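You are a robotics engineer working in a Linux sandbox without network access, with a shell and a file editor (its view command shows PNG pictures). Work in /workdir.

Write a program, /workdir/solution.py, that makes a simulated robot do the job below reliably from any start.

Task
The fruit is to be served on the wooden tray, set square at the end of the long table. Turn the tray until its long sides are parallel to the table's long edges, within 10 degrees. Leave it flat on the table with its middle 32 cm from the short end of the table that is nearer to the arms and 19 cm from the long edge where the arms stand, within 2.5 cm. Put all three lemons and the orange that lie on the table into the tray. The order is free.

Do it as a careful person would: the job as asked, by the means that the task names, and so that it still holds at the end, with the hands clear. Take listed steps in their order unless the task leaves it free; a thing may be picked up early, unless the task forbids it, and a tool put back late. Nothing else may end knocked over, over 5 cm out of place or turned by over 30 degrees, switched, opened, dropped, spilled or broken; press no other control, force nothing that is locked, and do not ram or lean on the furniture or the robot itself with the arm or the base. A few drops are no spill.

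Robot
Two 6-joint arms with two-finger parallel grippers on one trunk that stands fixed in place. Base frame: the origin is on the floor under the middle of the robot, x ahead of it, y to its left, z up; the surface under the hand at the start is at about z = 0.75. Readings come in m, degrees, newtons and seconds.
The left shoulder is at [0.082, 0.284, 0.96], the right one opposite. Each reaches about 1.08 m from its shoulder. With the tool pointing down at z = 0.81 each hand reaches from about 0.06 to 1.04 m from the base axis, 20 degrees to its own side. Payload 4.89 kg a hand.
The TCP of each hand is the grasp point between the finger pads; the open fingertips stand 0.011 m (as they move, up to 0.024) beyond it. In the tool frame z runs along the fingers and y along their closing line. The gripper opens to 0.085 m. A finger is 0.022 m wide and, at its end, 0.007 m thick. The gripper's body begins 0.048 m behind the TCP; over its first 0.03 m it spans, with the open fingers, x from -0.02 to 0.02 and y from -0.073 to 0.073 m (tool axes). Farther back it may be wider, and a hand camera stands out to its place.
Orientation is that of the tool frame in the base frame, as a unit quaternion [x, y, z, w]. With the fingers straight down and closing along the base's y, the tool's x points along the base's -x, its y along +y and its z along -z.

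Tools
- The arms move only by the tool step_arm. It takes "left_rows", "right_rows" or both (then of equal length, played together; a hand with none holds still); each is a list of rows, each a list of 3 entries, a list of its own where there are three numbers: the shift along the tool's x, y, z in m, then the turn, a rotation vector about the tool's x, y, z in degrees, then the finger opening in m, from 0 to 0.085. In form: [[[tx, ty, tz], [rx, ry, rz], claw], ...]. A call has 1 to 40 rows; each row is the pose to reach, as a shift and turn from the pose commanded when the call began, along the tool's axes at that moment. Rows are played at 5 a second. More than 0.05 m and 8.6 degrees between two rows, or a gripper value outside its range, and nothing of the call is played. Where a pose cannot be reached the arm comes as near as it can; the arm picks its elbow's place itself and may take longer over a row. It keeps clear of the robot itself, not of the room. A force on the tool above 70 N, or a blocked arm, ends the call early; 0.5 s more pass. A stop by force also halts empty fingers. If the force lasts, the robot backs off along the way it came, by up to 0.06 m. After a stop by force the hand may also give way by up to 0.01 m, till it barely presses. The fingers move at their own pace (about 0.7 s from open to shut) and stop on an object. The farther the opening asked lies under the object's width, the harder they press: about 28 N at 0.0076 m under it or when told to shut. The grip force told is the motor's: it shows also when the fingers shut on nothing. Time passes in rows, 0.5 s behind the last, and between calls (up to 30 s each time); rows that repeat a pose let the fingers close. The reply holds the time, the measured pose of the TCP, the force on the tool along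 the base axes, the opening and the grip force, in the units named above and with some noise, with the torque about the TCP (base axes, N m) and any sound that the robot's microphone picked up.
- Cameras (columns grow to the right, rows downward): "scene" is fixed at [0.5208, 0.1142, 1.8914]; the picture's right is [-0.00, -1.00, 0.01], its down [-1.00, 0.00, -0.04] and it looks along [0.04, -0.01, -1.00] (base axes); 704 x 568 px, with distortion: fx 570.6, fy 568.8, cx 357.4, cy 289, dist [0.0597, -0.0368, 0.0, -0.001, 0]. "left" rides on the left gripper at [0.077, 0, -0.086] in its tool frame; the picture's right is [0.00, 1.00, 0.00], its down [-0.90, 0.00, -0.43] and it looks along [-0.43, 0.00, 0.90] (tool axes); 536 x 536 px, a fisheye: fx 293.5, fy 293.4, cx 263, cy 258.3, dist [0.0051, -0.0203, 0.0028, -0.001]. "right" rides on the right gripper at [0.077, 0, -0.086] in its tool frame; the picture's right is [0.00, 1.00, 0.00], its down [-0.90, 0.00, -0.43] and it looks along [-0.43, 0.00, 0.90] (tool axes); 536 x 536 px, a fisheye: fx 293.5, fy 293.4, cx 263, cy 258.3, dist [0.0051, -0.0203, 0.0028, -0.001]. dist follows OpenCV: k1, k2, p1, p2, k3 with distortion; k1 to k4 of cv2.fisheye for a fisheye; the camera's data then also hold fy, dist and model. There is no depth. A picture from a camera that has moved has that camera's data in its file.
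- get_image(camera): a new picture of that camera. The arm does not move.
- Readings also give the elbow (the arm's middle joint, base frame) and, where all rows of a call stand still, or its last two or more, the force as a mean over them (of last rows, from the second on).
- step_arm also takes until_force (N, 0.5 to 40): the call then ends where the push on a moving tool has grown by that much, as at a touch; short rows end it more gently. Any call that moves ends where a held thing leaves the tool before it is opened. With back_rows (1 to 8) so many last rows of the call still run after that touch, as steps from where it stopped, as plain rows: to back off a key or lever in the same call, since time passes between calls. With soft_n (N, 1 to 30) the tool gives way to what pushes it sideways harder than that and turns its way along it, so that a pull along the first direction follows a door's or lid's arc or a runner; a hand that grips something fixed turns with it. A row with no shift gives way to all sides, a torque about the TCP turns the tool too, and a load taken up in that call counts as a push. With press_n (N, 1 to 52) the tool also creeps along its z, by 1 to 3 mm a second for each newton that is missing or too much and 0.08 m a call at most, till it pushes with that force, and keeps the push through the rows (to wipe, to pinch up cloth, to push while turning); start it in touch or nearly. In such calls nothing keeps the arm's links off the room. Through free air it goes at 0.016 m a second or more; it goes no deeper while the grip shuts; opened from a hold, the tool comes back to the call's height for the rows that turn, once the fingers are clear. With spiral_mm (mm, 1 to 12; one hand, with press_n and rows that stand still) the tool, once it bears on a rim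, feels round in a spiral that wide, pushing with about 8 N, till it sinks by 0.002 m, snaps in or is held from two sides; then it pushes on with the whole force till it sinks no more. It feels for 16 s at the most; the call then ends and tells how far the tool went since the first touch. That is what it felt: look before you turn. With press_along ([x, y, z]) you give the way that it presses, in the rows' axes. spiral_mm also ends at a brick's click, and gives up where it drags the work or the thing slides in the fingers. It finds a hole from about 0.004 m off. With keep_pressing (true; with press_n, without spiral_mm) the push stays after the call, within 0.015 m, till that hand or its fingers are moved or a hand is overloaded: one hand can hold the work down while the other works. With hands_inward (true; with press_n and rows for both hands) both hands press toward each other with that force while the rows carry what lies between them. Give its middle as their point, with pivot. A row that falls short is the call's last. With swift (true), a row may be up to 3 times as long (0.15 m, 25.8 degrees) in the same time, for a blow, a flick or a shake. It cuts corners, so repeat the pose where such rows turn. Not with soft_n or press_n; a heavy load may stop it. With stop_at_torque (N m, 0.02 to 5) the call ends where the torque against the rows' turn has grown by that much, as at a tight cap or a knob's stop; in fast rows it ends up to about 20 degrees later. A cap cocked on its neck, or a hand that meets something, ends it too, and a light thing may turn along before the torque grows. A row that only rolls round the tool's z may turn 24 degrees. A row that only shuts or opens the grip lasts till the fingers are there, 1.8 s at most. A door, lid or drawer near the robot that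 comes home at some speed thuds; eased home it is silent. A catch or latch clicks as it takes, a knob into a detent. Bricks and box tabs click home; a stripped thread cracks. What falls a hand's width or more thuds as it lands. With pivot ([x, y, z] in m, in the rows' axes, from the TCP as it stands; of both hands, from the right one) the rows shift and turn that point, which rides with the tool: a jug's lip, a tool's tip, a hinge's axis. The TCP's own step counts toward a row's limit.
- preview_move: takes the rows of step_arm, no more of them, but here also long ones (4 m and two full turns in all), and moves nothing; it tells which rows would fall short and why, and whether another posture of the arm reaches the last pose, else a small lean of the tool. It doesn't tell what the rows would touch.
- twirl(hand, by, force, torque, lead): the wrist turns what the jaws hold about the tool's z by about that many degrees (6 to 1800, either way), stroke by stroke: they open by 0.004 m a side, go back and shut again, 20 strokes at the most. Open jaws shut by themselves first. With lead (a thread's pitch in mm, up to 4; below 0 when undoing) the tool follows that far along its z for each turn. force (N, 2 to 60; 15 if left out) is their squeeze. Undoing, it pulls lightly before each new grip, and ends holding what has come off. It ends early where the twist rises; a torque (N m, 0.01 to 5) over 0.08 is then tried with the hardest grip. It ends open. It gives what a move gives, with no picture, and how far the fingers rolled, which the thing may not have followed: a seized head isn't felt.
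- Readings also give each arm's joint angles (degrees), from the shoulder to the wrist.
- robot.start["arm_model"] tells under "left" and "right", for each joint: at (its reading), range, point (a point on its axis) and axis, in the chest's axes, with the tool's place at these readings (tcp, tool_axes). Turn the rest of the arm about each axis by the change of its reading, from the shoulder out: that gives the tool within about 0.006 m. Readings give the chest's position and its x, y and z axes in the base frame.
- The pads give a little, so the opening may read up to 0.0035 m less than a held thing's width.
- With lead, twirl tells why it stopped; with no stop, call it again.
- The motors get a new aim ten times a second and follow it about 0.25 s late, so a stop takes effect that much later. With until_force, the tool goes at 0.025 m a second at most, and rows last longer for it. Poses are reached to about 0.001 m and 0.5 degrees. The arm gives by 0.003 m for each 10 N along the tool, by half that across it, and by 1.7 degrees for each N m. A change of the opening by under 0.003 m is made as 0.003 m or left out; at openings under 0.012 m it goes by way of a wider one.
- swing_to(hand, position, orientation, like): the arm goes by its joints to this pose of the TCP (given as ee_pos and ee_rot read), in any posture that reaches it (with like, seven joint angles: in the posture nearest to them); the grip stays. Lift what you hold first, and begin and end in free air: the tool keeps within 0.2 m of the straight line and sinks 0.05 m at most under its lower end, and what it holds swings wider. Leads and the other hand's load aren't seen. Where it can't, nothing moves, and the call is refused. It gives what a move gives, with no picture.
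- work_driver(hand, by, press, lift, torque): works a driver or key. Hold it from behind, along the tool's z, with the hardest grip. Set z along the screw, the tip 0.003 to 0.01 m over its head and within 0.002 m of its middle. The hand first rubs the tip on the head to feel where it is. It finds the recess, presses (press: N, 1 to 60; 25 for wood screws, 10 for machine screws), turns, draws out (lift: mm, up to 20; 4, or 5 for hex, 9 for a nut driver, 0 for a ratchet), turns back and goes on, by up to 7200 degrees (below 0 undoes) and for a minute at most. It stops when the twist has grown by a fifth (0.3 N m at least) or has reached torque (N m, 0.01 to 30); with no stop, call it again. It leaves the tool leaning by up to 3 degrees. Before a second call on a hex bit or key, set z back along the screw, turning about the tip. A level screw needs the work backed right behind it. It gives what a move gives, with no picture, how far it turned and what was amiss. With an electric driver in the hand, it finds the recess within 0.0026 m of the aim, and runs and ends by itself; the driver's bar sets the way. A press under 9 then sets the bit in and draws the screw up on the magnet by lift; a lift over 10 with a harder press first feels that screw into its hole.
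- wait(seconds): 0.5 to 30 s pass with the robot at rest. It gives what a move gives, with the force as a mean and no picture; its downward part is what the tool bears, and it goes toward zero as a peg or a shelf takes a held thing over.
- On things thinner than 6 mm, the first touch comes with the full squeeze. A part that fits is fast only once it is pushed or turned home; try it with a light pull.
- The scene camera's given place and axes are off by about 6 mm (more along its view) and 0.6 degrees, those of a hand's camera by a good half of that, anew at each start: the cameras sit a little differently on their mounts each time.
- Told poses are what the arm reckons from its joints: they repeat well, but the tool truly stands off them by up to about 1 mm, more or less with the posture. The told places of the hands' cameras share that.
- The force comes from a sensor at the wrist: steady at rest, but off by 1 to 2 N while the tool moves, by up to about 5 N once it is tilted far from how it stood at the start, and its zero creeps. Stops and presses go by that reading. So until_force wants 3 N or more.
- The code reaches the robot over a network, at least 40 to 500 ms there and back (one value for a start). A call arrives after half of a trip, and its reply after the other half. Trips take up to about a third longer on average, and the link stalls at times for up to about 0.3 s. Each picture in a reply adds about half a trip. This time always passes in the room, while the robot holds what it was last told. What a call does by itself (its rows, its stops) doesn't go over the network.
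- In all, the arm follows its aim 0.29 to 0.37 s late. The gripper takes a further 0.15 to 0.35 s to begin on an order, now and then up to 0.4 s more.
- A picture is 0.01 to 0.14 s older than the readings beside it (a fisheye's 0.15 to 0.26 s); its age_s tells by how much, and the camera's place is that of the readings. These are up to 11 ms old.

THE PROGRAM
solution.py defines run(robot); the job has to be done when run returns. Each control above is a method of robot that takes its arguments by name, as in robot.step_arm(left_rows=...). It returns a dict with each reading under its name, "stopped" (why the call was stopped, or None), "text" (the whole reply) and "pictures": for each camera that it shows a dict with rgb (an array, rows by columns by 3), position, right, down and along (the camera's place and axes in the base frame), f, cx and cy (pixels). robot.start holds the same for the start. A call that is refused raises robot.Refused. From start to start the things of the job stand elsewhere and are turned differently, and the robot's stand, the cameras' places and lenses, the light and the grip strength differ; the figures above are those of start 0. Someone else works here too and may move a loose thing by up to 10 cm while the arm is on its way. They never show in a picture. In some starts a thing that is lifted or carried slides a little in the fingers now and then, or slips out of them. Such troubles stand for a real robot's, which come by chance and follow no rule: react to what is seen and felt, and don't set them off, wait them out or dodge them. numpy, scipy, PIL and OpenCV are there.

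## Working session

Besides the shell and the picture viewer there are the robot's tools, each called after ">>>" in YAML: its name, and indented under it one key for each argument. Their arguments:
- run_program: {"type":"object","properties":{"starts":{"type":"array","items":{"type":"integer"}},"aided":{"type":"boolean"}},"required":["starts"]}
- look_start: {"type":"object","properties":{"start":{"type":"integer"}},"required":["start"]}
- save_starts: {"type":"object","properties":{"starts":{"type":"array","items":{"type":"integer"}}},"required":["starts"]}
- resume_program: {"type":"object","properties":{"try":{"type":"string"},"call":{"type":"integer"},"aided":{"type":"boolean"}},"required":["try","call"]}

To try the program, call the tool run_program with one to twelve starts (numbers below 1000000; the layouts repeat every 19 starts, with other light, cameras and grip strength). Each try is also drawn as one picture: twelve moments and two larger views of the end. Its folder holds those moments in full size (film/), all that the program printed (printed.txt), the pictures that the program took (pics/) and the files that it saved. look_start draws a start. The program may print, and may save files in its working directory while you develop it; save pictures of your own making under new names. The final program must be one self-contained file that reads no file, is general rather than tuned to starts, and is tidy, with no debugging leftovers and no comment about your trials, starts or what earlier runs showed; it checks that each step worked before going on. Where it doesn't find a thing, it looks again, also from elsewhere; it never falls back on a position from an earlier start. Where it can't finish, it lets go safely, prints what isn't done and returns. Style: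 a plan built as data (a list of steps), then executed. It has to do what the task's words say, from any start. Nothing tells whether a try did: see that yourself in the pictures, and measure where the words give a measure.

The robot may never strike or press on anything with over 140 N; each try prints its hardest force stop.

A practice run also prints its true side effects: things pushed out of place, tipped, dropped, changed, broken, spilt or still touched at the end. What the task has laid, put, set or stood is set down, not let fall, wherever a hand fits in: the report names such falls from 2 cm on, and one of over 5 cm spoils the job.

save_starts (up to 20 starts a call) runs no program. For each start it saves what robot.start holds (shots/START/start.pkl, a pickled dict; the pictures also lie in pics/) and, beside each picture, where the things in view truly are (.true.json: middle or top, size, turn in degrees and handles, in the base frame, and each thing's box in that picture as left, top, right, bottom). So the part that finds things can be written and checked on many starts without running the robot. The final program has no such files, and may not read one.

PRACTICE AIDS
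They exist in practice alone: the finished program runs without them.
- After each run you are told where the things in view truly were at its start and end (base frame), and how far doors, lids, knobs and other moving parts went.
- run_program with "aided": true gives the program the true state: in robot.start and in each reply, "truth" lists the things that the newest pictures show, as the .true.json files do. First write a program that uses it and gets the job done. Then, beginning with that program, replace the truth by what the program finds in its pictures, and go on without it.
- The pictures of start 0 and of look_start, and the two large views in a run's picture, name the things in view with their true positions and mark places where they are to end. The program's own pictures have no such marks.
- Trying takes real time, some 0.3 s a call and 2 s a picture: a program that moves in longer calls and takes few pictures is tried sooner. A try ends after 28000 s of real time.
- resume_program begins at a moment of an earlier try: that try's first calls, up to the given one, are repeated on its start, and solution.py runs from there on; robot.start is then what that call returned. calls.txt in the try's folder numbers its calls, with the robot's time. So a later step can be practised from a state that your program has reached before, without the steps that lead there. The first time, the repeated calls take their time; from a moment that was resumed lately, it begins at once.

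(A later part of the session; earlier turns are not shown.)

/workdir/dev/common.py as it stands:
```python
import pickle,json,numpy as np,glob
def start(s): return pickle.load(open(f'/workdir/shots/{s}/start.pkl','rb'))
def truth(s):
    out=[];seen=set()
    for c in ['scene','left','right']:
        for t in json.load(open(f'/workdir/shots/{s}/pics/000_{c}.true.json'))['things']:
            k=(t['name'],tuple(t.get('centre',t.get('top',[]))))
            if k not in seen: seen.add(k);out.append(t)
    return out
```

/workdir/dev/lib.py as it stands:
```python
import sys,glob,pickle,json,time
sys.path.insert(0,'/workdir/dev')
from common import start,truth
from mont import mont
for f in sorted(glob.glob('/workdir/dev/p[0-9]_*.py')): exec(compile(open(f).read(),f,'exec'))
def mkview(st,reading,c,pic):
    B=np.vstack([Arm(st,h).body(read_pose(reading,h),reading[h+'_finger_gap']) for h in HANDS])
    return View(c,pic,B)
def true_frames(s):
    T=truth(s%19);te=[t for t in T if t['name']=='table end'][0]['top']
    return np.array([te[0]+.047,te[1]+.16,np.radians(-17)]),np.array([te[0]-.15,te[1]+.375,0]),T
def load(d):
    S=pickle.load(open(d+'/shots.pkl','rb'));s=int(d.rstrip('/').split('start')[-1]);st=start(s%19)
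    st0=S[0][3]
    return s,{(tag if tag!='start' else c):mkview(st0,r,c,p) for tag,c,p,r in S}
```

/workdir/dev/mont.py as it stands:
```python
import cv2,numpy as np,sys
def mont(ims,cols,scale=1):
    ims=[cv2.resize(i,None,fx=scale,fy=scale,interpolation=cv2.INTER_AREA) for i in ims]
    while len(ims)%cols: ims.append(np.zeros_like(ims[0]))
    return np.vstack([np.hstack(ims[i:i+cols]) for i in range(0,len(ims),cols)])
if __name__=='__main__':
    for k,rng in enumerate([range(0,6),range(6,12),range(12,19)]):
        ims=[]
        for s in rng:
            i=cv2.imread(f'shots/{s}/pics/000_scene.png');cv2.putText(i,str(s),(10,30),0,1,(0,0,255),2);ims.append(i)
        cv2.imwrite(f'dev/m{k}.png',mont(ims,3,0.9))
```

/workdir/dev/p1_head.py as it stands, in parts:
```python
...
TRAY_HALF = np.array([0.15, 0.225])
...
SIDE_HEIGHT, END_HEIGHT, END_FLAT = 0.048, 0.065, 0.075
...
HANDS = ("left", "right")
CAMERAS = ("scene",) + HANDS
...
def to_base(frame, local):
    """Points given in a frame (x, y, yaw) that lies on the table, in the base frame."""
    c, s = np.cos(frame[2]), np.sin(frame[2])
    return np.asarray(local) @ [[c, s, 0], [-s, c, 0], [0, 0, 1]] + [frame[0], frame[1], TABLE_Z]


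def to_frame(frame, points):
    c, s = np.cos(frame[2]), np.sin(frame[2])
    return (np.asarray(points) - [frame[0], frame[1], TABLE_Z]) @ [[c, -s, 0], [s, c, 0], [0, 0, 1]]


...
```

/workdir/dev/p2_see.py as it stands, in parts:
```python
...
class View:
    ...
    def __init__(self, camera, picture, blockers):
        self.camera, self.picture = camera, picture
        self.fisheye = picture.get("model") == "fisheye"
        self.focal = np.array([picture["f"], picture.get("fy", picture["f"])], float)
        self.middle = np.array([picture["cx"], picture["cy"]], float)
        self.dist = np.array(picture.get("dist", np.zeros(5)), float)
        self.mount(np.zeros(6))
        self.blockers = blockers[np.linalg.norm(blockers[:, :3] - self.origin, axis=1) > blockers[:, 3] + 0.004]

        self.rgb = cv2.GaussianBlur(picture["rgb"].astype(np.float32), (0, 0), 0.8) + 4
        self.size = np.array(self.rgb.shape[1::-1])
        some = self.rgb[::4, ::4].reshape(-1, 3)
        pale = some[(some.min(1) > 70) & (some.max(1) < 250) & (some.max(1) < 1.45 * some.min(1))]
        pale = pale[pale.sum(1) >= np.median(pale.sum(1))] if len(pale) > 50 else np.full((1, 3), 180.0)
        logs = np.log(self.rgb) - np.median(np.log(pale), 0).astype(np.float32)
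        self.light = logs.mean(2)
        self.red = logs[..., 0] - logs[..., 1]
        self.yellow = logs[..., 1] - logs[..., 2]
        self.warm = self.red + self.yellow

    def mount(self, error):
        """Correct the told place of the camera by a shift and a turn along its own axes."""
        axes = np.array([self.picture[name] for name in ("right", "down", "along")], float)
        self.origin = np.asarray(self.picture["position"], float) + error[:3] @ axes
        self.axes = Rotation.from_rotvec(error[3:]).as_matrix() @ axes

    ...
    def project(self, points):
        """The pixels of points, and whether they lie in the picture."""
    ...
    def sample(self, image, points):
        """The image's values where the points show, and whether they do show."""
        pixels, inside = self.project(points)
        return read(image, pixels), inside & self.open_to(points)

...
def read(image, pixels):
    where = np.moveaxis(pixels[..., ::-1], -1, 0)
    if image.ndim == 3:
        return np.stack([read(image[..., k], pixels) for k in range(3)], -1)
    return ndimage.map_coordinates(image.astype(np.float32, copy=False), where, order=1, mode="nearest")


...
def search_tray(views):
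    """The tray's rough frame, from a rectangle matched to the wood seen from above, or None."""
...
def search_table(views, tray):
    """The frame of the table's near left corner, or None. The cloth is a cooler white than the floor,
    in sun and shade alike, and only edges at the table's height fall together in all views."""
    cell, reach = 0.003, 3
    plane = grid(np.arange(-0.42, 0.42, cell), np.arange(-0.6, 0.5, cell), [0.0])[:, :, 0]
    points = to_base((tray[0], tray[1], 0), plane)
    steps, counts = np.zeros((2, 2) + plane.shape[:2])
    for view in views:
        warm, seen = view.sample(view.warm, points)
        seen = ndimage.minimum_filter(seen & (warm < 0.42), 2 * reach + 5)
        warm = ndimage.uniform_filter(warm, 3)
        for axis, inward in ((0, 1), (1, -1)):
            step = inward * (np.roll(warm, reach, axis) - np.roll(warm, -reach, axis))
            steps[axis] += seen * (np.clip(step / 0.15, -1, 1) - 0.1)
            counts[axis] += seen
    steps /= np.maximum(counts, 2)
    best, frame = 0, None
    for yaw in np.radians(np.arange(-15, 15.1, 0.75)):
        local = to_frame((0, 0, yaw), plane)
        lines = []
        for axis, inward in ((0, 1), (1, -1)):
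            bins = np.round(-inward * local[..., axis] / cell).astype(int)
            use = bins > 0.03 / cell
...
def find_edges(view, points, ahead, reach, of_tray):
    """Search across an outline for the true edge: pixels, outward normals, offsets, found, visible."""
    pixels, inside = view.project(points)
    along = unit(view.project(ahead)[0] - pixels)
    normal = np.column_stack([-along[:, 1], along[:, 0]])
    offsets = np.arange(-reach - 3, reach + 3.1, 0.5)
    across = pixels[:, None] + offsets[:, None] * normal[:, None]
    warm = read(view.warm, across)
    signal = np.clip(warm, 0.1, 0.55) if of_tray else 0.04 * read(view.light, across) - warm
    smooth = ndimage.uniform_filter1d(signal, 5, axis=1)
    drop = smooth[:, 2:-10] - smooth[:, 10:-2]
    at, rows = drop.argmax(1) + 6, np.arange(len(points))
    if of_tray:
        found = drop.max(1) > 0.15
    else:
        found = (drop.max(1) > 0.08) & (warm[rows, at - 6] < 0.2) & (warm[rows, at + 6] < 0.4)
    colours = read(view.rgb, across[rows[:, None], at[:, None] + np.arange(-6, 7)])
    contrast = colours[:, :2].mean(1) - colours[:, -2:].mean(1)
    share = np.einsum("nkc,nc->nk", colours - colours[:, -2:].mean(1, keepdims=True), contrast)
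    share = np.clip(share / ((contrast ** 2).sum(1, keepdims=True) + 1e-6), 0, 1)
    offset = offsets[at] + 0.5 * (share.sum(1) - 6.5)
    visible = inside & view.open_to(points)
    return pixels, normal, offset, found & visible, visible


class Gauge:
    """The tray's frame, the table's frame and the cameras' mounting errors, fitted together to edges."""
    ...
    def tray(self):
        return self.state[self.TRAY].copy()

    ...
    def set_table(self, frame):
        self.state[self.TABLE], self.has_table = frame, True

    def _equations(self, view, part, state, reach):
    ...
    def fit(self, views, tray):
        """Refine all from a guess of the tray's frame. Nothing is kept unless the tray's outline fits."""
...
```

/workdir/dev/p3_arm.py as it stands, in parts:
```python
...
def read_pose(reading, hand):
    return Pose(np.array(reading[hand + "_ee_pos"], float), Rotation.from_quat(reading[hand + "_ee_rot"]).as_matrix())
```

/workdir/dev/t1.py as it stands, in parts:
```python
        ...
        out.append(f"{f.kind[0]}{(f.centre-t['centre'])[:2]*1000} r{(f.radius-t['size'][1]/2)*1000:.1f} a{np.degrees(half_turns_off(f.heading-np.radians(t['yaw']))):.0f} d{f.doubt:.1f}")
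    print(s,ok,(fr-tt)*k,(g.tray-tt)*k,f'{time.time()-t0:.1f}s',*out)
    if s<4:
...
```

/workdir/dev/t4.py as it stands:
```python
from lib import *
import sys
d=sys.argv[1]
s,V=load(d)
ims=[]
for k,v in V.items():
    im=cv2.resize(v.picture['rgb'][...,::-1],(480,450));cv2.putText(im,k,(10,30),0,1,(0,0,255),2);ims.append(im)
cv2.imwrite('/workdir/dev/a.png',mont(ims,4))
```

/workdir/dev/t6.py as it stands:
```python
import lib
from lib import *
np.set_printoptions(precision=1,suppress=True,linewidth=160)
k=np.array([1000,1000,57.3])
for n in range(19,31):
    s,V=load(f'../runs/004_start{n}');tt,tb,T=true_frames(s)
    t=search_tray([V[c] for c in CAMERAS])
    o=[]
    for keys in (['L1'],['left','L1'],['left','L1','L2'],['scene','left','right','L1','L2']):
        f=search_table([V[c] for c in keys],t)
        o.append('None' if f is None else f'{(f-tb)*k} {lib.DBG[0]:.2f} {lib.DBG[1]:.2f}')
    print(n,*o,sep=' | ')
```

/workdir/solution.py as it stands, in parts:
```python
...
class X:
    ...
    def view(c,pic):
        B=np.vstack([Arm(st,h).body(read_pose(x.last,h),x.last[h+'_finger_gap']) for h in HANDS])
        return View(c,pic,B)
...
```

View /workdir/dev/a.png

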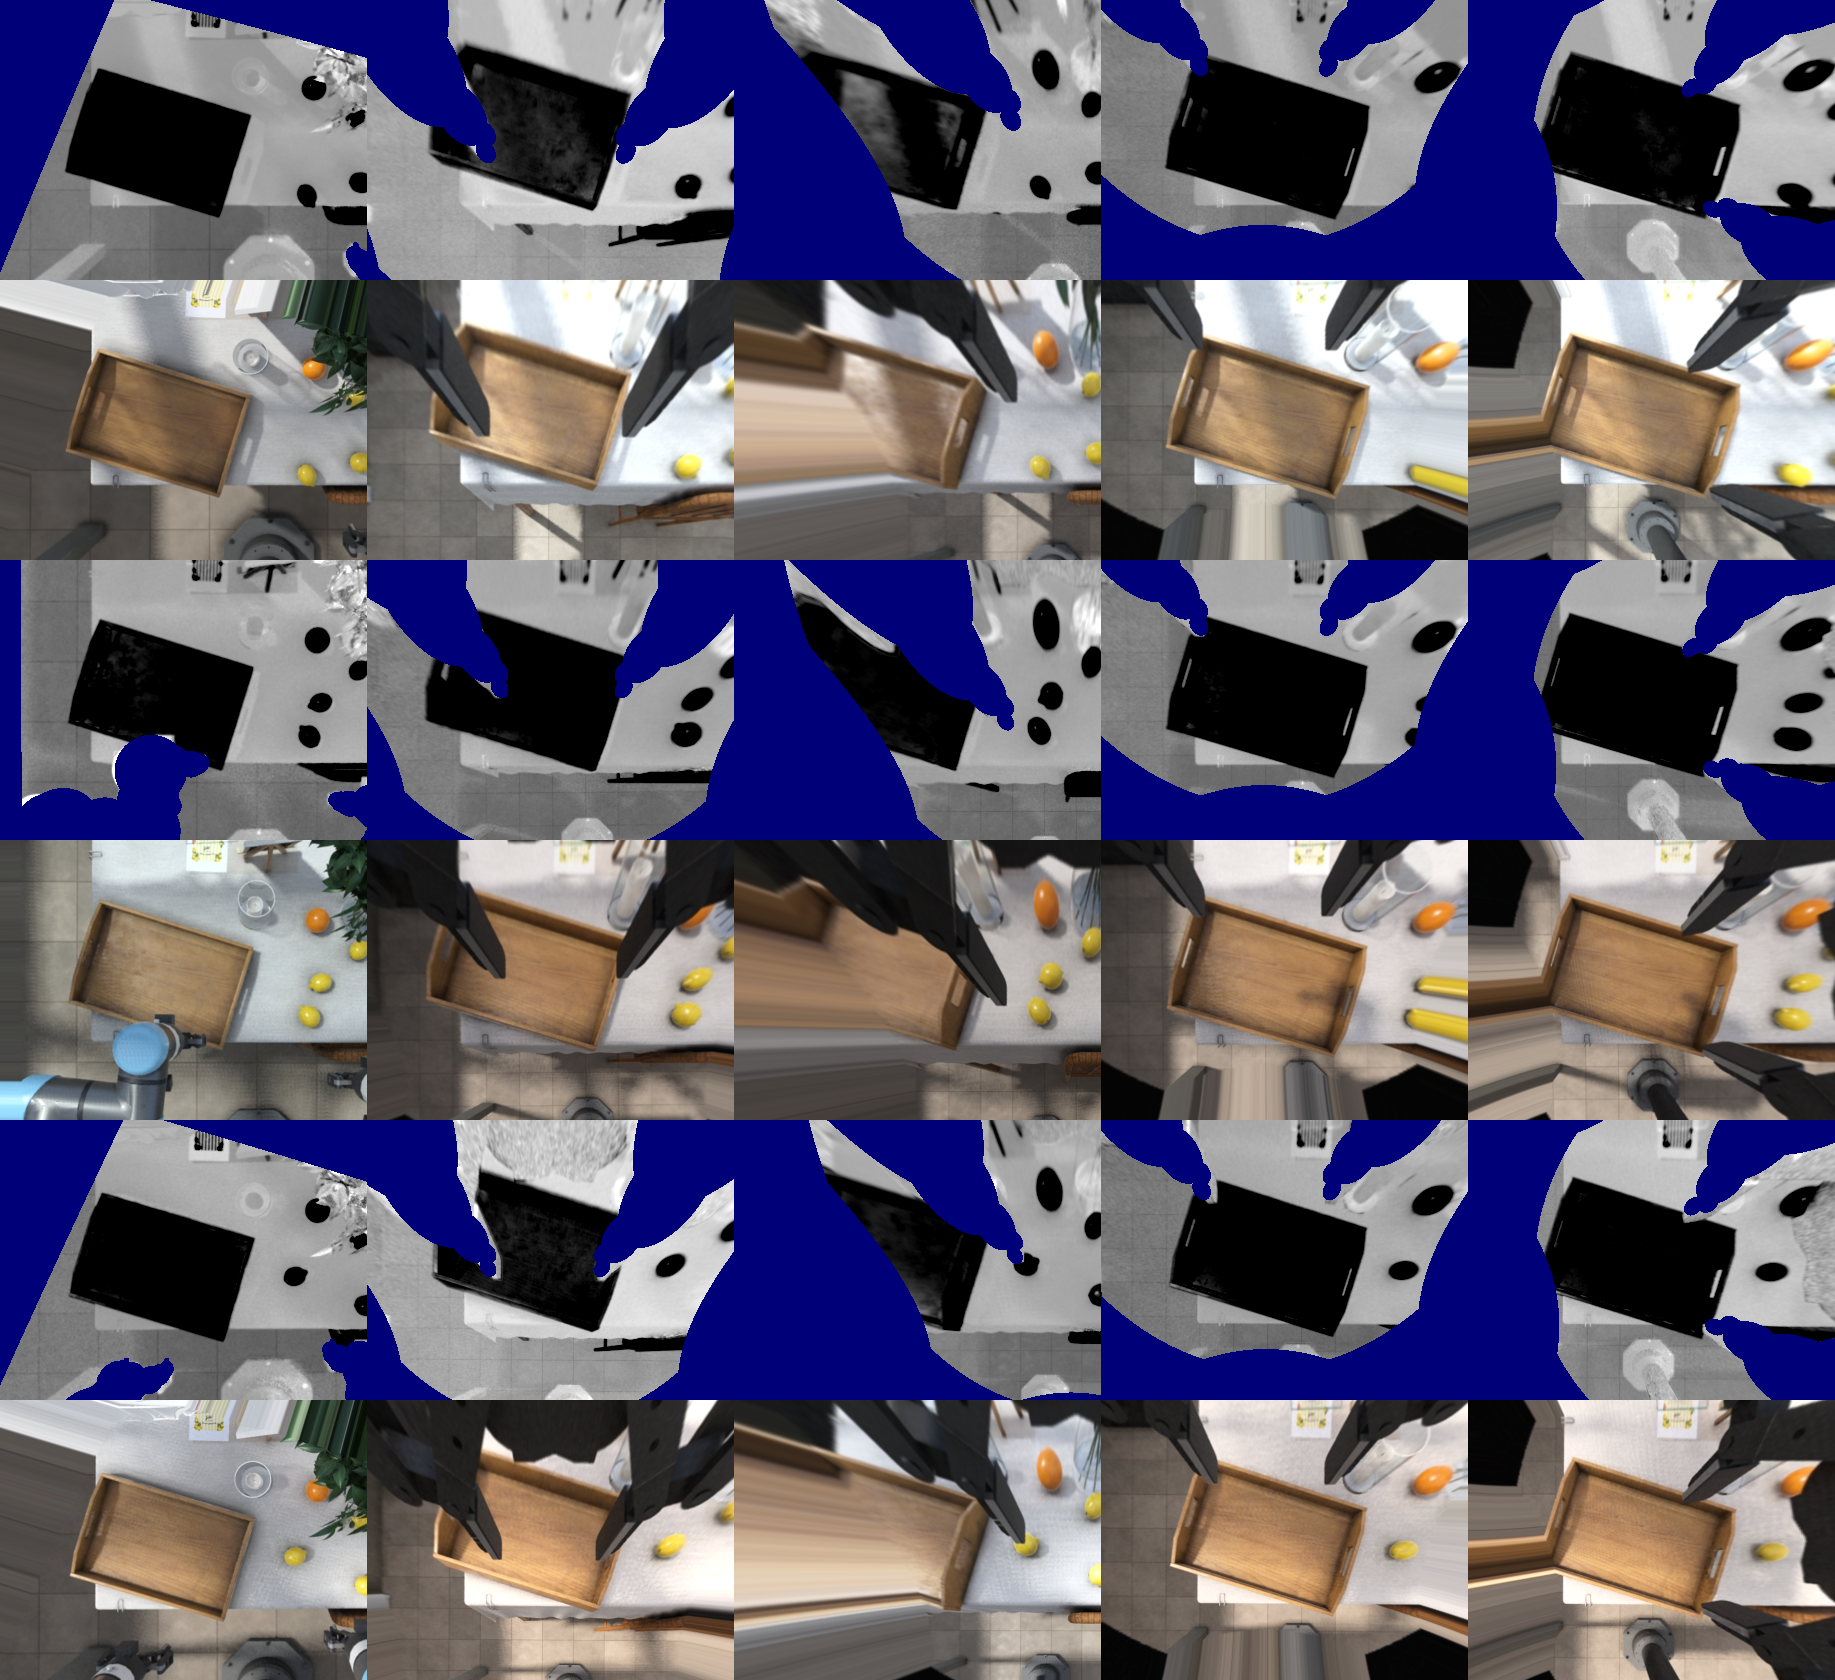

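```bash
cd /workdir/dev; python - <<'E'
s=open('p2_see.py').read()
s=s.replace('''        warm, seen = view.sample(view.warm, points)
        seen = ndimage.minimum_filter(seen & (warm < 0.42), 2 * reach + 5)
        warm = ndimage.uniform_filter(warm, 3)
        for axis, inward in ((0, 1), (1, -1)):
            step = inward * (np.roll(warm, reach, axis) - np.roll(warm, -reach, axis))
            steps[axis] += seen * (np.clip(step / 0.15, -1, 1) - 0.1)
''','''        cloth, seen = view.sample(view.cloth, points)
        seen = ndimage.minimum_filter(seen & (view.sample(view.warm, points)[0] < 0.42), 2 * reach + 3)
        cloth = ndimage.uniform_filter(cloth, 3)
        for axis, inward in ((0, 1), (1, -1)):
            step = inward * (np.roll(cloth, -reach, axis) - np.roll(cloth, reach, axis))
            steps[axis] += seen * np.clip(step / 0.2, -0.5, 1)
''')
s=s.replace('''        self.warm = self.red + self.yellow
''','''        self.warm = self.red + self.yellow
        self.cloth = 0.1 * self.light - self.warm
''')
s=s.replace("0.04 * read(view.light, across) - warm","read(view.cloth, across)")
open('p2_see.py','w').write(s)
E
python t6.py; python - <<'E'
from lib import *
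for s in range(19):
    st=start(s)
    for h in HANDS:
        P=read_pose(st,h);p=st['pictures'][h]
        print(s,h,np.round((np.array(p['position'])-P.position)@P.axes,3),np.round(np.array(p['along'])@P.axes,2),round(p['f']),p['rgb'].shape[:2],end=' | ')
    print()
E
```

```text
19 | [ 2. -4.  0.] 0.17 0.06 | [ 2. -1.  0.] 0.37 0.17 | [ 2. -1.  0.] 0.38 0.20 | [2. 2. 0.] 0.44 0.30
20 | [0. 4. 0.] 0.15 0.04 | [-3.  4.  0.] 0.27 0.11 | [0. 7. 0.] 0.30 0.12 | [0. 7. 0.] 0.38 0.15
21 | [ 3. 60.  0.] 0.13 0.08 | [0. 0. 0.] 0.38 0.12 | [3. 3. 0.] 0.46 0.16 | [3. 0. 0.] 0.53 0.17
22 | [-1. 42.  0.] 0.16 0.04 | [-3.9 -5.6  0.8] 0.32 0.10 | [-0.9 -2.5  0.8] 0.37 0.15 | [-1.   0.5  0.8] 0.45 0.19
23 | [ 4. -2.  0.] 0.14 0.05 | [ 4. -2.  0.] 0.29 0.17 | [ 4. -2.  0.] 0.39 0.23 | [4. 4. 0.] 0.50 0.24
24 | [0.3 1.4 0.8] 0.16 0.05 | [0. 4. 0.] 0.31 0.09 | [0. 4. 0.] 0.33 0.12 | [0. 7. 0.] 0.43 0.20
25 | [ 8. -1.  0.] 0.17 0.05 | [ 5.3 -3.5  0.8] 0.32 0.08 | [ 5.3 -3.5  0.8] 0.42 0.18 | [ 2.3 -3.6  0.8] 0.44 0.27
26 | None | [ 7. -4.  0.] 0.32 0.06 | [ 1.1 -0.5  0.8] 0.41 0.16 | [ 4. -1.  0.] 0.42 0.16
27 | [-5.  4.  0.] 0.17 0.05 | [-4.8  1.4  0.8] 0.35 0.14 | [-4.8  4.4  0.8] 0.40 0.15 | [-5.  7.  0.] 0.50 0.24
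28 | [ 5. -2.  0.] 0.16 0.06 | [ 5. -2.  0.] 0.29 0.14 | [ 5. -2.  0.] 0.31 0.18 | [5. 1. 0.] 0.40 0.20
29 | [ 7.8 -0.6 -0.8] 0.16 0.06 | [ 4.8 -0.6 -0.8] 0.31 0.19 | [ 4.8 -0.6 -0.8] 0.32 0.23 | [-4.  0.  0.] 0.36 0.25
30 | [ 5.7 -3.6 -0.8] 0.15 0.05 | [ 2.7 -6.6 -0.8] 0.27 0.09 | [ 3. -6.  0.] 0.33 0.12 | [-3. -3.  0.] 0.38 0.14
0 left [ 0.077  0.001 -0.088] [-0.43 -0.    0.9 ] 294 (536, 536) | 0 right [ 0.077  0.    -0.087] [-0.43 -0.    0.9 ] 294 (536, 536) | 
1 left [ 0.077  0.001 -0.087] [-0.43  0.    0.9 ] 294 (536, 536) | 1 right [ 0.077  0.001 -0.086] [-0.43  0.    0.9 ] 294 (536, 536) | 
2 left [ 0.077  0.    -0.088] [-0.43  0.    0.9 ] 294 (536, 536) | 2 right [ 0.077 -0.    -0.087] [-0.43  0.    0.9 ] 294 (536, 536) | 
3 left [ 0.076 -0.    -0.087] [-0.43  0.    0.9 ] 294 (536, 536) | 3 right [ 0.077  0.    -0.087] [-0.43 -0.    0.9 ] 294 (536, 536) | 
4 left [ 0.076  0.    -0.088] [-0.43 -0.    0.9 ] 294 (536, 536) | 4 right [ 0.077  0.    -0.087] [-0.43  0.    0.9 ] 294 (536, 536) | 
5 left [ 0.077 -0.    -0.087] [-0.43  0.    0.9 ] 294 (536, 536) | 5 right [ 0.077 -0.    -0.087] [-0.43  0.    0.9 ] 294 (536, 536) | 
6 left [ 0.077  0.001 -0.087] [-0.43 -0.    0.9 ] 294 (536, 536) | 6 right [ 0.077  0.    -0.086] [-0.43 -0.    0.9 ] 294 (536, 536) | 
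7 left [ 0.076 -0.    -0.087] [-0.43  0.    0.9 ] 294 (536, 536) | 7 right [ 0.077 -0.    -0.087] [-0.43  0.    0.9 ] 294 (536, 536) | 
8 left [ 0.076  0.001 -0.088] [-0.43 -0.    0.9 ] 294 (536, 536) | 8 right [ 0.077  0.    -0.087] [-0.43  0.    0.9 ] 294 (536, 536) | 
9 left [ 0.078  0.    -0.087] [-0.43 -0.    0.9 ] 294 (536, 536) | 9 right [ 0.077 -0.    -0.087] [-0.43 -0.    0.9 ] 294 (536, 536) | 
10 left [ 0.077  0.    -0.087] [-0.43  0.    0.9 ] 294 (536, 536) | 10 right [ 0.077 -0.    -0.087] [-0.43  0.    0.9 ] 294 (536, 536) | 
11 left [ 0.076  0.    -0.087] [-0.43 -0.    0.9 ] 294 (536, 536) | 11 right [ 0.077 -0.    -0.086] [-0.43 -0.    0.9 ] 294 (536, 536) | 
12 left [ 0.077  0.001 -0.088] [-0.43  0.    0.9 ] 294 (536, 536) | 12 right [ 0.077 -0.    -0.086] [-0.43  0.    0.9 ] 294 (536, 536) | 
13 left [ 0.077 -0.001 -0.088] [-0.43  0.    0.9 ] 294 (536, 536) | 13 right [ 0.077  0.    -0.086] [-0.43  0.    0.9 ] 294 (536, 536) | 
14 left [ 0.076 -0.    -0.088] [-0.43  0.    0.9 ] 294 (536, 536) | 14 right [ 0.077  0.    -0.087] [-0.43  0.    0.9 ] 294 (536, 536) | 
15 left [ 0.078  0.    -0.088] [-0.43  0.    0.9 ] 294 (536, 536) | 15 right [ 0.077 -0.    -0.087] [-0.43  0.    0.9 ] 294 (536, 536) | 
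16 left [ 0.077 -0.001 -0.087] [-0.43  0.    0.9 ] 294 (536, 536) | 16 right [ 0.077  0.    -0.086] [-0.43  0.    0.9 ] 294 (536, 536) | 
17 left [ 0.077 -0.001 -0.087] [-0.43 -0.    0.9 ] 294 (536, 536) | 17 right [ 0.077 -0.    -0.086] [-0.43 -0.    0.9 ] 294 (536, 536) | 
18 left [ 0.076  0.    -0.088] [-0.43  0.    0.9 ] 294 (536, 536) | 18 right [ 0.077  0.    -0.087] [-0.43 -0.    0.9 ] 294 (536, 536) | 
```

```bash
cd /workdir/dev; python - <<'E'
from lib import *
for n in range(19,31):
    S=pickle.load(open(f'../runs/004_start{n}/shots.pkl','rb'))
    for tag,c,p,r in S:
        if tag=='L1' or tag=='R1':
            P=read_pose(r,c)
            print(n,c,np.round((np.array(p['position'])-P.position)@P.axes,3),np.round(np.array(p['along'])@P.axes,2),round(p['f']),p['cx'],p['cy'],p['rgb'].shape[:2],end=' | ')
    print()
E
python t4.py ../runs/004_start30
```

```text
19 left [ 0.077 -0.001 -0.087] [-0.43  0.    0.9 ] 294 263.0 258.3 (536, 536) | 19 right [ 0.077 -0.    -0.087] [-0.43  0.    0.9 ] 294 263.0 258.3 (536, 536) | 
20 left [ 0.077 -0.    -0.088] [-0.43  0.    0.9 ] 294 263.0 258.3 (536, 536) | 20 right [ 0.077 -0.    -0.087] [-0.43 -0.    0.9 ] 294 263.0 258.3 (536, 536) | 
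21 left [ 0.076 -0.    -0.088] [-0.43 -0.    0.9 ] 294 263.0 258.3 (536, 536) | 21 right [ 0.077 -0.    -0.087] [-0.43  0.    0.9 ] 294 263.0 258.3 (536, 536) | 
22 left [ 0.077  0.    -0.088] [-0.43 -0.    0.9 ] 294 263.0 258.3 (536, 536) | 22 right [ 0.077 -0.    -0.087] [-0.43  0.    0.9 ] 294 263.0 258.3 (536, 536) | 
23 left [ 0.077 -0.    -0.088] [-0.43  0.    0.9 ] 294 263.0 258.3 (536, 536) | 23 right [ 0.076 -0.    -0.087] [-0.43 -0.    0.9 ] 294 263.0 258.3 (536, 536) | 
24 left [ 0.077  0.    -0.088] [-0.43 -0.    0.9 ] 294 263.0 258.3 (536, 536) | 24 right [ 0.077 -0.    -0.087] [-0.43 -0.    0.9 ] 294 263.0 258.3 (536, 536) | 
25 left [ 0.077  0.001 -0.087] [-0.43  0.    0.9 ] 294 263.0 258.3 (536, 536) | 25 right [ 0.077  0.    -0.087] [-0.43  0.    0.9 ] 294 263.0 258.3 (536, 536) | 
26 left [ 0.077 -0.    -0.088] [-0.43 -0.    0.9 ] 294 263.0 258.3 (536, 536) | 26 right [ 0.076 -0.    -0.087] [-0.43  0.    0.9 ] 294 263.0 258.3 (536, 536) | 
27 left [ 0.076  0.001 -0.088] [-0.43 -0.    0.9 ] 294 263.0 258.3 (536, 536) | 27 right [ 0.077  0.    -0.087] [-0.43 -0.    0.9 ] 294 263.0 258.3 (536, 536) | 
28 left [ 0.076  0.    -0.087] [-0.43 -0.    0.9 ] 294 263.0 258.3 (536, 536) | 28 right [ 0.077  0.    -0.086] [-0.43  0.    0.9 ] 294 263.0 258.3 (536, 536) | 
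29 left [ 0.076 -0.    -0.087] [-0.43 -0.    0.9 ] 294 263.0 258.3 (536, 536) | 29 right [ 0.076 -0.    -0.087] [-0.43  0.    0.9 ] 294 263.0 258.3 (536, 536) | 
30 left [ 0.077 -0.    -0.087] [-0.43 -0.    0.9 ] 294 263.0 258.3 (536, 536) | 30 right [ 0.077 -0.    -0.086] [-0.43 -0.    0.9 ] 294 263.0 258.3 (536, 536) | 
```

View /workdir/dev/a.png

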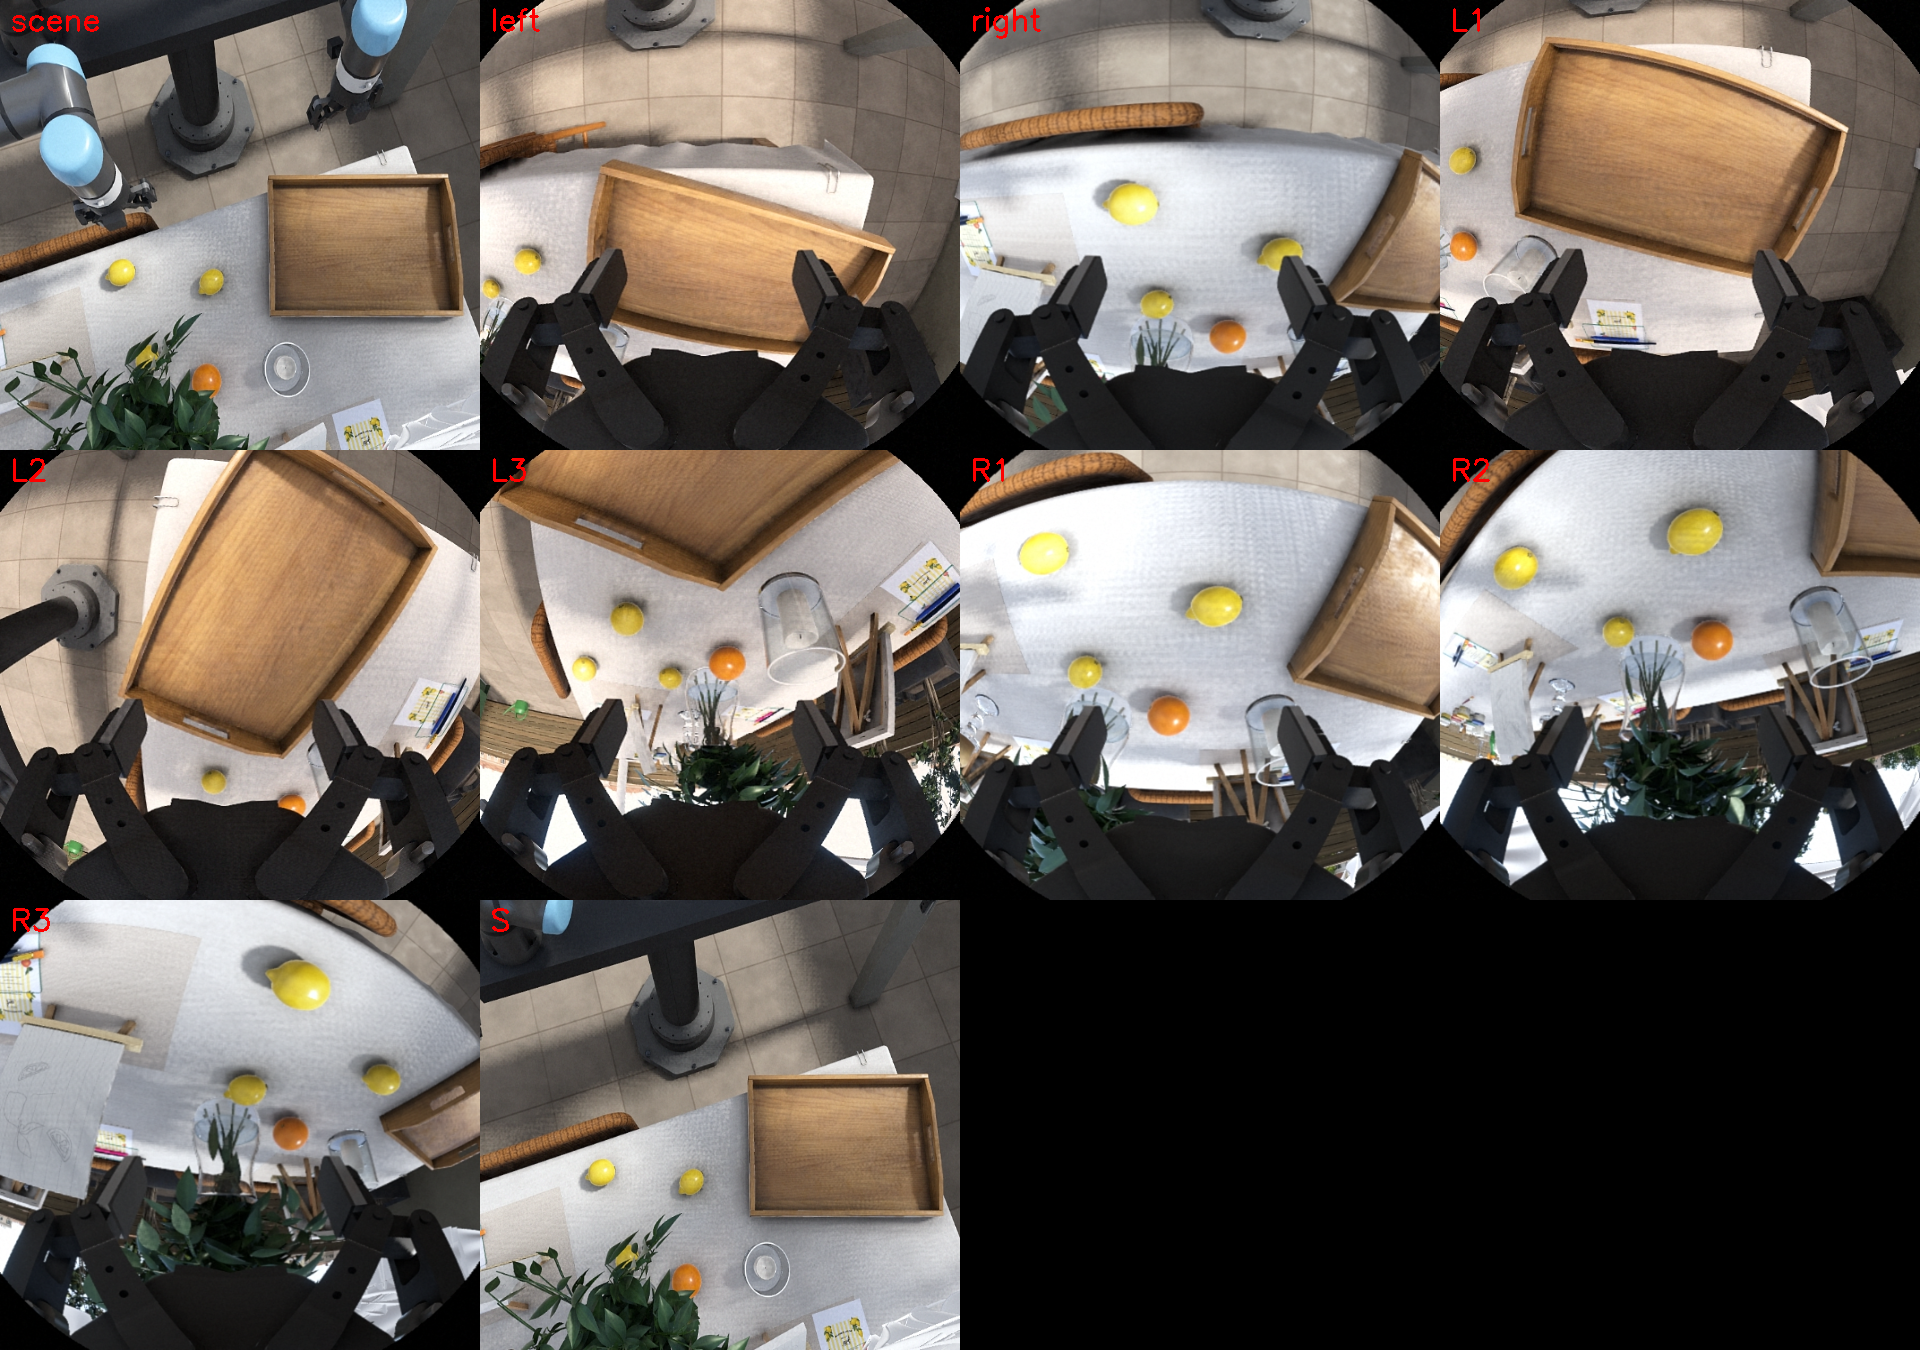

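```bash
cd /workdir/dev; sed -i '/global DBG/d' p2_see.py; cat > t8.py <<'E'
import lib
from lib import *
np.set_printoptions(precision=1,suppress=True,linewidth=200)
k=np.array([1000,1000,57.3])
E=[]
for n in range(19,31):
    s,V=load(f'../runs/004_start{n}');tt,tb,T=true_frames(s)
    t=search_tray([V[c] for c in CAMERAS])
    f=search_table([V[c] for c in ['scene','left','right','L1','L2']],t)
    g=Gauge();g.set_table(f)
    t0=time.time()
    ok=g.fit(list(V.values()),t)
    rel=to_frame(g.table,[*g.tray[:2],.75])[:2]-to_frame(tb,[*tt[:2],.75])[:2]
    res=[]
    for part in (g.TRAY,g.TABLE):
        o=np.concatenate([g._equations(v,part,g.state,3)[1] for v in V.values()]);res.append((len(o),np.median(o),np.std(o)))
    print(n,ok,(g.tray-tt)*k,(g.table-tb)*k,'rel',rel*1000,'L',g.state[g.MOUNT['left']]*np.repeat([1000,57.3],3),'R',g.state[g.MOUNT['right']]*np.repeat([1000,57.3],3),np.array(res).ravel(),f'{time.time()-t0:.1f}')
    E.append(np.r_[(g.tray-tt)*k,(g.table-tb)*k,rel*1000])
print(np.mean(E,0),np.std(E,0))
E
python t8.py
```

```text
19 True [-2.9  1.   0. ] [ 4.6 -0.7  0.4] rel [-9.1  0.2] L [ 2.  -1.2 -0.8  0.3  0.   0. ] R [ 3.3  0.1 -0.6  0.  -0.  -0. ] [884.    0.2   1.4 217.    0.1   1. ] 0.2
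20 True [-3.8 -0.9  0.4] [ 5.1 -3.4  0.3] rel [-9.9  1.6] L [ 0.4 -5.3  9.4  0.4  0.1  0.5] R [-0.1 -1.   1.  -0.1  0.2  0.1] [971.    0.2   1.3 287.    0.1   0.9] 0.2
21 True [-2.1  0.8  0.6] [ 6.  -0.8  0.4] rel [-9.6  0.3] L [ 2.2 -3.6  6.1  0.3 -0.1  0.4] R [ 5.8 -1.1  1.5 -0.3  0.   0.2] [1012.     0.3    1.3  198.    -0.     0.9] 0.2
22 True [-2.9  0.5  0.2] [ 6.3 -2.3  0.3] rel [-10.2   2. ] L [ 4.8  0.3  7.5  0.3 -0.1  0.2] R [ 3.9 -1.8 -0.7 -0.1 -0.1 -0.1] [929.    0.3   1.6 197.    0.1   0.7] 0.2
23 True [-3.   2.9  0. ] [ 6.2  1.3 -0. ] rel [-9.2  1.6] L [ 1.9 -3.1  8.  -0.2 -0.2  0. ] R [ 3.7  0.2  5.   0.  -0.   0.1] [1033.     0.5    1.5  264.     0.     0.7] 0.2
24 True [-3.2  0.4  0.6] [ 5.5 -3.2  0.6] rel [-10.9   1.6] L [ 1.  -4.1  8.1  0.4  0.2  0.2] R [-1.8 -1.1  0.4  0.1  0.2  0. ] [889.    0.3   1.3 202.    0.    0.7] 0.2
25 True [-1.9  0.8  0.1] [ 7.4 -0.4  0.2] rel [-9.9  0.7] L [ 1.2 -0.  -0.1 -0.1  0.2  0. ] R [ 3.2  0.  -2.5  0.1 -0.2 -0.3] [879.    0.3   1.3 193.    0.    0.7] 0.2
26 True [-3.3 -0.9  0.6] [ 4.4 -5.1  0.5] rel [-9.5  2.6] L [ 0.4 -1.8  1.1 -0.2 -0.   0.3] R [ 3.  -0.3  1.2  0.  -0.2  0.2] [973.    0.4   1.3 210.   -0.    0.6] 0.2
27 True [-4.   0.4  0.5] [ 4.4 -0.4  0.4] rel [-9.7 -0.4] L [ 1.8 -4.9 12.5  0.3 -0.   0.4] R [ 0.7 -1.3 -1.2  0.1 -0.1 -0. ] [883.    0.3   1.4 195.   -0.    0.8] 0.2
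28 True [-2.8 -0.1 -0.4] [ 9.  -0.3 -0.4] rel [-10.3   1.6] L [ 1.3 -2.5  4.5 -0.1  0.1  0.1] R [ 4.7 -2.7 -0.8 -0.3  0.1 -0. ] [911.    0.2   1.4 182.    0.    1.4] 0.2
29 True [-3.1 -0.9  0.1] [ 6.  -3.8  0.2] rel [-9.9  2.3] L [ 3.6 -2.3  1.1  0.3 -0.1  0.4] R [ 5.   2.8  1.2 -0.   0.  -0.1] [936.    0.4   1.4 214.    0.1   0.9] 0.2
30 True [-3.5 -1.7  0.3] [ 4.6 -5.3  0.3] rel [-9.3  2.6] L [ 0.8 -1.4 -0.3  0.4 -0.2  0.3] R [ 4.1 -1.2 -2.4  0.1 -0.2 -0.1] [896.    0.3   1.4 292.    0.1   0.9] 0.2
[-3.   0.2  0.3  5.8 -2.   0.3 -9.8  1.4] [0.6 1.2 0.3 1.3 2.  0.2 0.5 0.9]
```

```bash
cd /workdir/dev; cat > t9.py <<'E'
import lib
from lib import *
from scipy.optimize import least_squares
import scipy.sparse as sp
np.set_printoptions(precision=1,suppress=True,linewidth=200)
# collect edge pixels once, then fit model dims + mounts jointly
D=[]
for n in range(19,31):
    s,V=load(f'../runs/004_start{n}');tt,tb,T=true_frames(s)
    t=search_tray([V[c] for c in CAMERAS])
    g=Gauge();g.set_table(search_table([V[c] for c in ['scene','left','right','L1','L2']],t));g.fit(list(V.values()),t)
    obs=[]
    for tag,v in V.items():
        for part,ol in((g.TRAY,tray_outline),(g.TABLE,table_outline)):
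            p,a=ol(v,g.state[part])
            if not len(p):continue
            px,nm,off,f,_=find_edges(v,to_base(g.state[part],p),to_base(g.state[part],a),4,part==g.TRAY)
            obs.append((tag,v,part==g.TRAY,p[f],(px+off[:,None]*nm)[f],nm[f]))
    D.append((n,tt,tb,obs,g.state.copy()))
def model(p,q):
    hxt,hyt,hxb,hyb,sh,eh,ef=q[:7]
    o=p.copy();z=p[:,2];bot=z<1e-6
    onside=np.abs(np.abs(p[:,0])-TRAY_HALF[0])<1e-6;onend=np.abs(np.abs(p[:,1])-TRAY_HALF[1])<1e-6
    o[onside,0]=np.sign(p[onside,0])*np.where(bot[onside],hxb,hxt)
    o[onend,1]=np.sign(p[onend,1])*np.where(bot[onend],hyb,hyt)
    w=np.clip((z-SIDE_HEIGHT)/(END_HEIGHT-SIDE_HEIGHT),0,1)
    o[:,2]=np.where(z<SIDE_HEIGHT-1e-6,z/SIDE_HEIGHT*sh,sh+w*(eh-sh)+ef*w*(1-w)*4)
    return o
def res(x,detail=False):
    q=x[:14];R=[];I=[]
    for i,(n,tt,tb,obs,st) in enumerate(D):
        m=x[14+18*i:32+18*i]
        r=[]
        for tag,v,istray,p,px,nm in obs:
            v.mount(m[6*CAMERAS.index(v.camera):][:6])
            if istray:P=to_base(tt+q[7:10],model(p,q))
            else:P=to_base(tb+q[10:13],p+[0,0,q[13]])
            e=((px-v.project(P)[0])*nm).sum(1)
            r.append(e/2)
            if detail:I.append((tag,istray,p,e))
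        r.append(m/np.repeat([.005,.007,.0025,.004,.0025,.004],3)*.5)
        R.append(np.concatenate(r))
    return (R,I) if detail else np.concatenate(R)
x0=np.r_[.15,.225,.15,.225,.048,.065,0,np.zeros(7),np.zeros(18*12)]
R,_=res(x0,True)
S=sp.lil_matrix((sum(map(len,R)),len(x0)));a=0
for i,r in enumerate(R):S[a:a+len(r),:14]=1;S[a:a+len(r),14+18*i:32+18*i]=1;a+=len(r)
from scipy.optimize._numdiff import approx_derivative
x=x0
for it in range(8):
    r=res(x);J=approx_derivative(res,x,abs_step=1e-6,method='2-point',sparsity=S.tocsr())
    w=1/(1+(r/(.5 if it>2 else 2))**2)
    a=0
    for rr in R:a+=len(rr);w[a-18:a]=1
    H=(J.T@sp.diags(w)@J).toarray();x=x-np.linalg.solve(H,J.T@(w*r))
print('dims',x[:7]*1000,'tray',x[7:10]*[1000,1000,57.3],'table',x[10:14]*[1000,1000,57.3,1000]);print('sd',np.sqrt(np.diag(np.linalg.inv(H)))[:14]*500)
print((x[14:].reshape(12,18)*np.tile(np.repeat([1000,57.3],3),3)))
R,I=res(x,True)
import collections
G=collections.defaultdict(list)
for tag,istray,p,e in I:
    for pp,ee in zip(p,e):
        if istray: key=(tag,'side%+d'%np.sign(pp[0]) if abs(abs(pp[0])-.15)<1e-6 else 'end%+d'%np.sign(pp[1]),'bot' if pp[2]<1e-6 else 'top' if pp[2]<.0481 or pp[2]>.0649 else 'slope')
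        else:key=(tag,'edge' if pp[0]==0 else 'end','table')
        G[key].append(ee)
for k in sorted(G):
    if len(G[k])>30:print(k,len(G[k]),round(np.median(G[k]),2),round(1.48*np.median(np.abs(G[k]-np.median(G[k]))),2))
E
python t9.py
```

```text
dims [155.4 228.5 153.  229.7  43.8  65.1   1.9] tray [0.3 0.8 0.1] table [ 4.6  2.   0.1 -1.7]
sd [0.1 0.1 0.1 0.2 0.3 0.2 0.2 0.1 0.1 0.3 0.1 0.2 0.3 0.3]
[[  7.6  10.3  -8.   -0.5  -0.6  -0.2   2.    1.8  -4.9   0.3   0.1  -0.2   0.8   4.6  -0.5   0.1   0.4   0.3]
 [ -1.6  -0.8  -6.3   0.5   0.4   0.1   2.3  -2.5   5.8   0.3   0.1   0.4  -1.6  -4.6  -5.    0.2   0.6  -0.2]
 [ -3.7   3.3 -13.9  -0.4  -0.3  -0.3   3.3  -1.    1.3   0.2   0.2   0.2   1.8   0.3   2.6  -0.4   0.1   0. ]
 [ -9.6   2.1  -8.3  -0.9  -0.2  -0.3   4.9   0.    3.2   0.4  -0.1   0.1   2.1  -1.4  -0.8   0.3   0.4  -0.1]
 [ -5.6   3.4  -0.2  -0.1   0.    0.1   3.2  -1.3   3.1   0.   -0.    0.3  -1.7  -0.8   0.3   0.4   0.3   0.2]
 [  1.7   5.4   4.7   0.   -0.2   0.3   4.    1.6   2.8  -0.    0.6   0.1  -1.8  -3.3   0.    0.6   0.6   0.1]
 [  0.9   5.6   1.7   0.2  -0.3  -0.1   1.   -2.9  -6.    0.3   0.2   0.1  -2.4   1.7  -0.1   0.3  -0.2  -0.2]
 [ -2.1  -2.7   4.9   0.5   0.5  -0.    4.1  -3.1  -4.4   0.4   0.3   0.1   0.7   3.   -3.9  -0.1  -0.    0.1]
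 [ -4.7   5.9   2.5  -0.3   0.1  -0.3   2.4  -1.2   8.9   0.2   0.    0.1  -1.5  -0.   -3.7   0.4   0.3   0.1]
 [  3.3  -3.1  -3.8  -0.7  -0.3   0.5   1.9  -1.1  -1.3   0.   -0.    0.6   2.7  -0.6   1.4  -0.1   0.3   0.2]
 [ -4.6   3.1  -2.5   0.6  -0.4   0.    4.7  -0.5  -5.    0.4  -0.1   0.5   5.4   2.1  -1.9   0.4   0.5   0.1]
 [ -3.8  -1.8  -1.8   0.8  -0.6  -0.2   6.5   1.1  -5.6   0.4   0.1   0.7   3.6   0.1  -3.2   0.4   0.1  -0. ]]
('L1', 'edge', 'table') 444 -0.09 0.37
('L1', 'end', 'table') 94 -0.24 0.51
('L1', 'end+1', 'slope') 103 0.27 0.54
('L1', 'end+1', 'top') 156 0.07 0.65
('L1', 'end-1', 'slope') 144 0.01 0.45
('L1', 'end-1', 'top') 156 -0.05 0.36
('L1', 'side+1', 'top') 502 0.2 0.26
('L1', 'side-1', 'top') 513 0.19 0.45
('L2', 'edge', 'table') 444 0.19 0.48
('L2', 'end', 'table') 186 0.08 0.46
('L2', 'end+1', 'slope') 102 -0.62 0.67
('L2', 'end+1', 'top') 156 -0.34 0.66
('L2', 'end-1', 'slope') 120 -0.6 0.61
('L2', 'end-1', 'top') 156 -0.53 0.72
('L2', 'side+1', 'top') 457 -0.05 0.65
('L2', 'side-1', 'bot') 86 0.41 0.43
('L2', 'side-1', 'top') 381 -0.26 0.42
('L3', 'edge', 'table') 178 -0.01 0.38
('L3', 'end-1', 'slope') 117 0.07 0.56
('L3', 'end-1', 'top') 156 -0.06 0.49
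('L3', 'side+1', 'top') 271 -0.1 0.47
('R1', 'end', 'table') 129 -0.08 0.54
('R1', 'end+1', 'slope') 33 1.35 0.22
('R1', 'end-1', 'bot') 332 0.1 0.44
('R1', 'side+1', 'top') 503 0.37 0.56
('R1', 'side-1', 'top') 76 -0.07 0.38
('R2', 'end-1', 'bot') 156 -1.57 2.12
('R2', 'side+1', 'top') 237 -0.01 0.31
('R3', 'end', 'table') 134 0.22 0.35
('R3', 'end+1', 'slope') 75 1.26 0.81
('R3', 'end+1', 'top') 127 0.84 0.43
('R3', 'end-1', 'bot') 308 0.11 0.32
('R3', 'side+1', 'top') 516 -0.62 1.05
('S', 'edge', 'table') 100 -0.06 0.16
('S', 'end', 'table') 267 -0.05 0.23
('S', 'end+1', 'slope') 138 -0.04 0.34
('S', 'end+1', 'top') 154 -0.03 0.32
('S', 'end-1', 'bot') 252 -0.14 0.47
('S', 'end-1', 'slope') 36 0.28 0.34
('S', 'end-1', 'top') 39 0.16 0.23
('S', 'side+1', 'bot') 86 0.04 0.7
('S', 'side+1', 'top') 430 -0.0 0.3
('S', 'side-1', 'bot') 86 -0.03 0.52
('S', 'side-1', 'top') 423 0.06 0.46
('left', 'edge', 'table') 75 -0.09 0.25
('left', 'end', 'table') 163 0.29 0.62
('left', 'end+1', 'slope') 98 0.42 0.89
('left', 'end+1', 'top') 84 0.49 0.43
('left', 'end-1', 'slope') 108 0.2 0.49
('left', 'end-1', 'top') 147 0.26 0.48
('left', 'side+1', 'top') 460 -0.18 0.39
('left', 'side-1', 'bot') 335 -1.33 2.02
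('left', 'side-1', 'top') 172 0.12 0.48
('right', 'end', 'table') 93 -0.01 0.29
('right', 'end-1', 'bot') 319 0.39 0.22
('right', 'side+1', 'top') 361 -0.36 0.75
('right', 'side-1', 'top') 100 -0.53 0.63
('scene', 'edge', 'table') 103 -0.07 0.2
('scene', 'end', 'table') 254 -0.05 0.24
('scene', 'end+1', 'slope') 121 -0.04 0.32
('scene', 'end+1', 'top') 133 -0.02 0.31
('scene', 'end-1', 'bot') 252 -0.13 0.51
('scene', 'side+1', 'bot') 86 0.12 0.75
('scene', 'side+1', 'top') 397 0.02 0.29
('scene', 'side-1', 'bot') 47 0.27 0.44
('scene', 'side-1', 'top') 314 0.05 0.42
```

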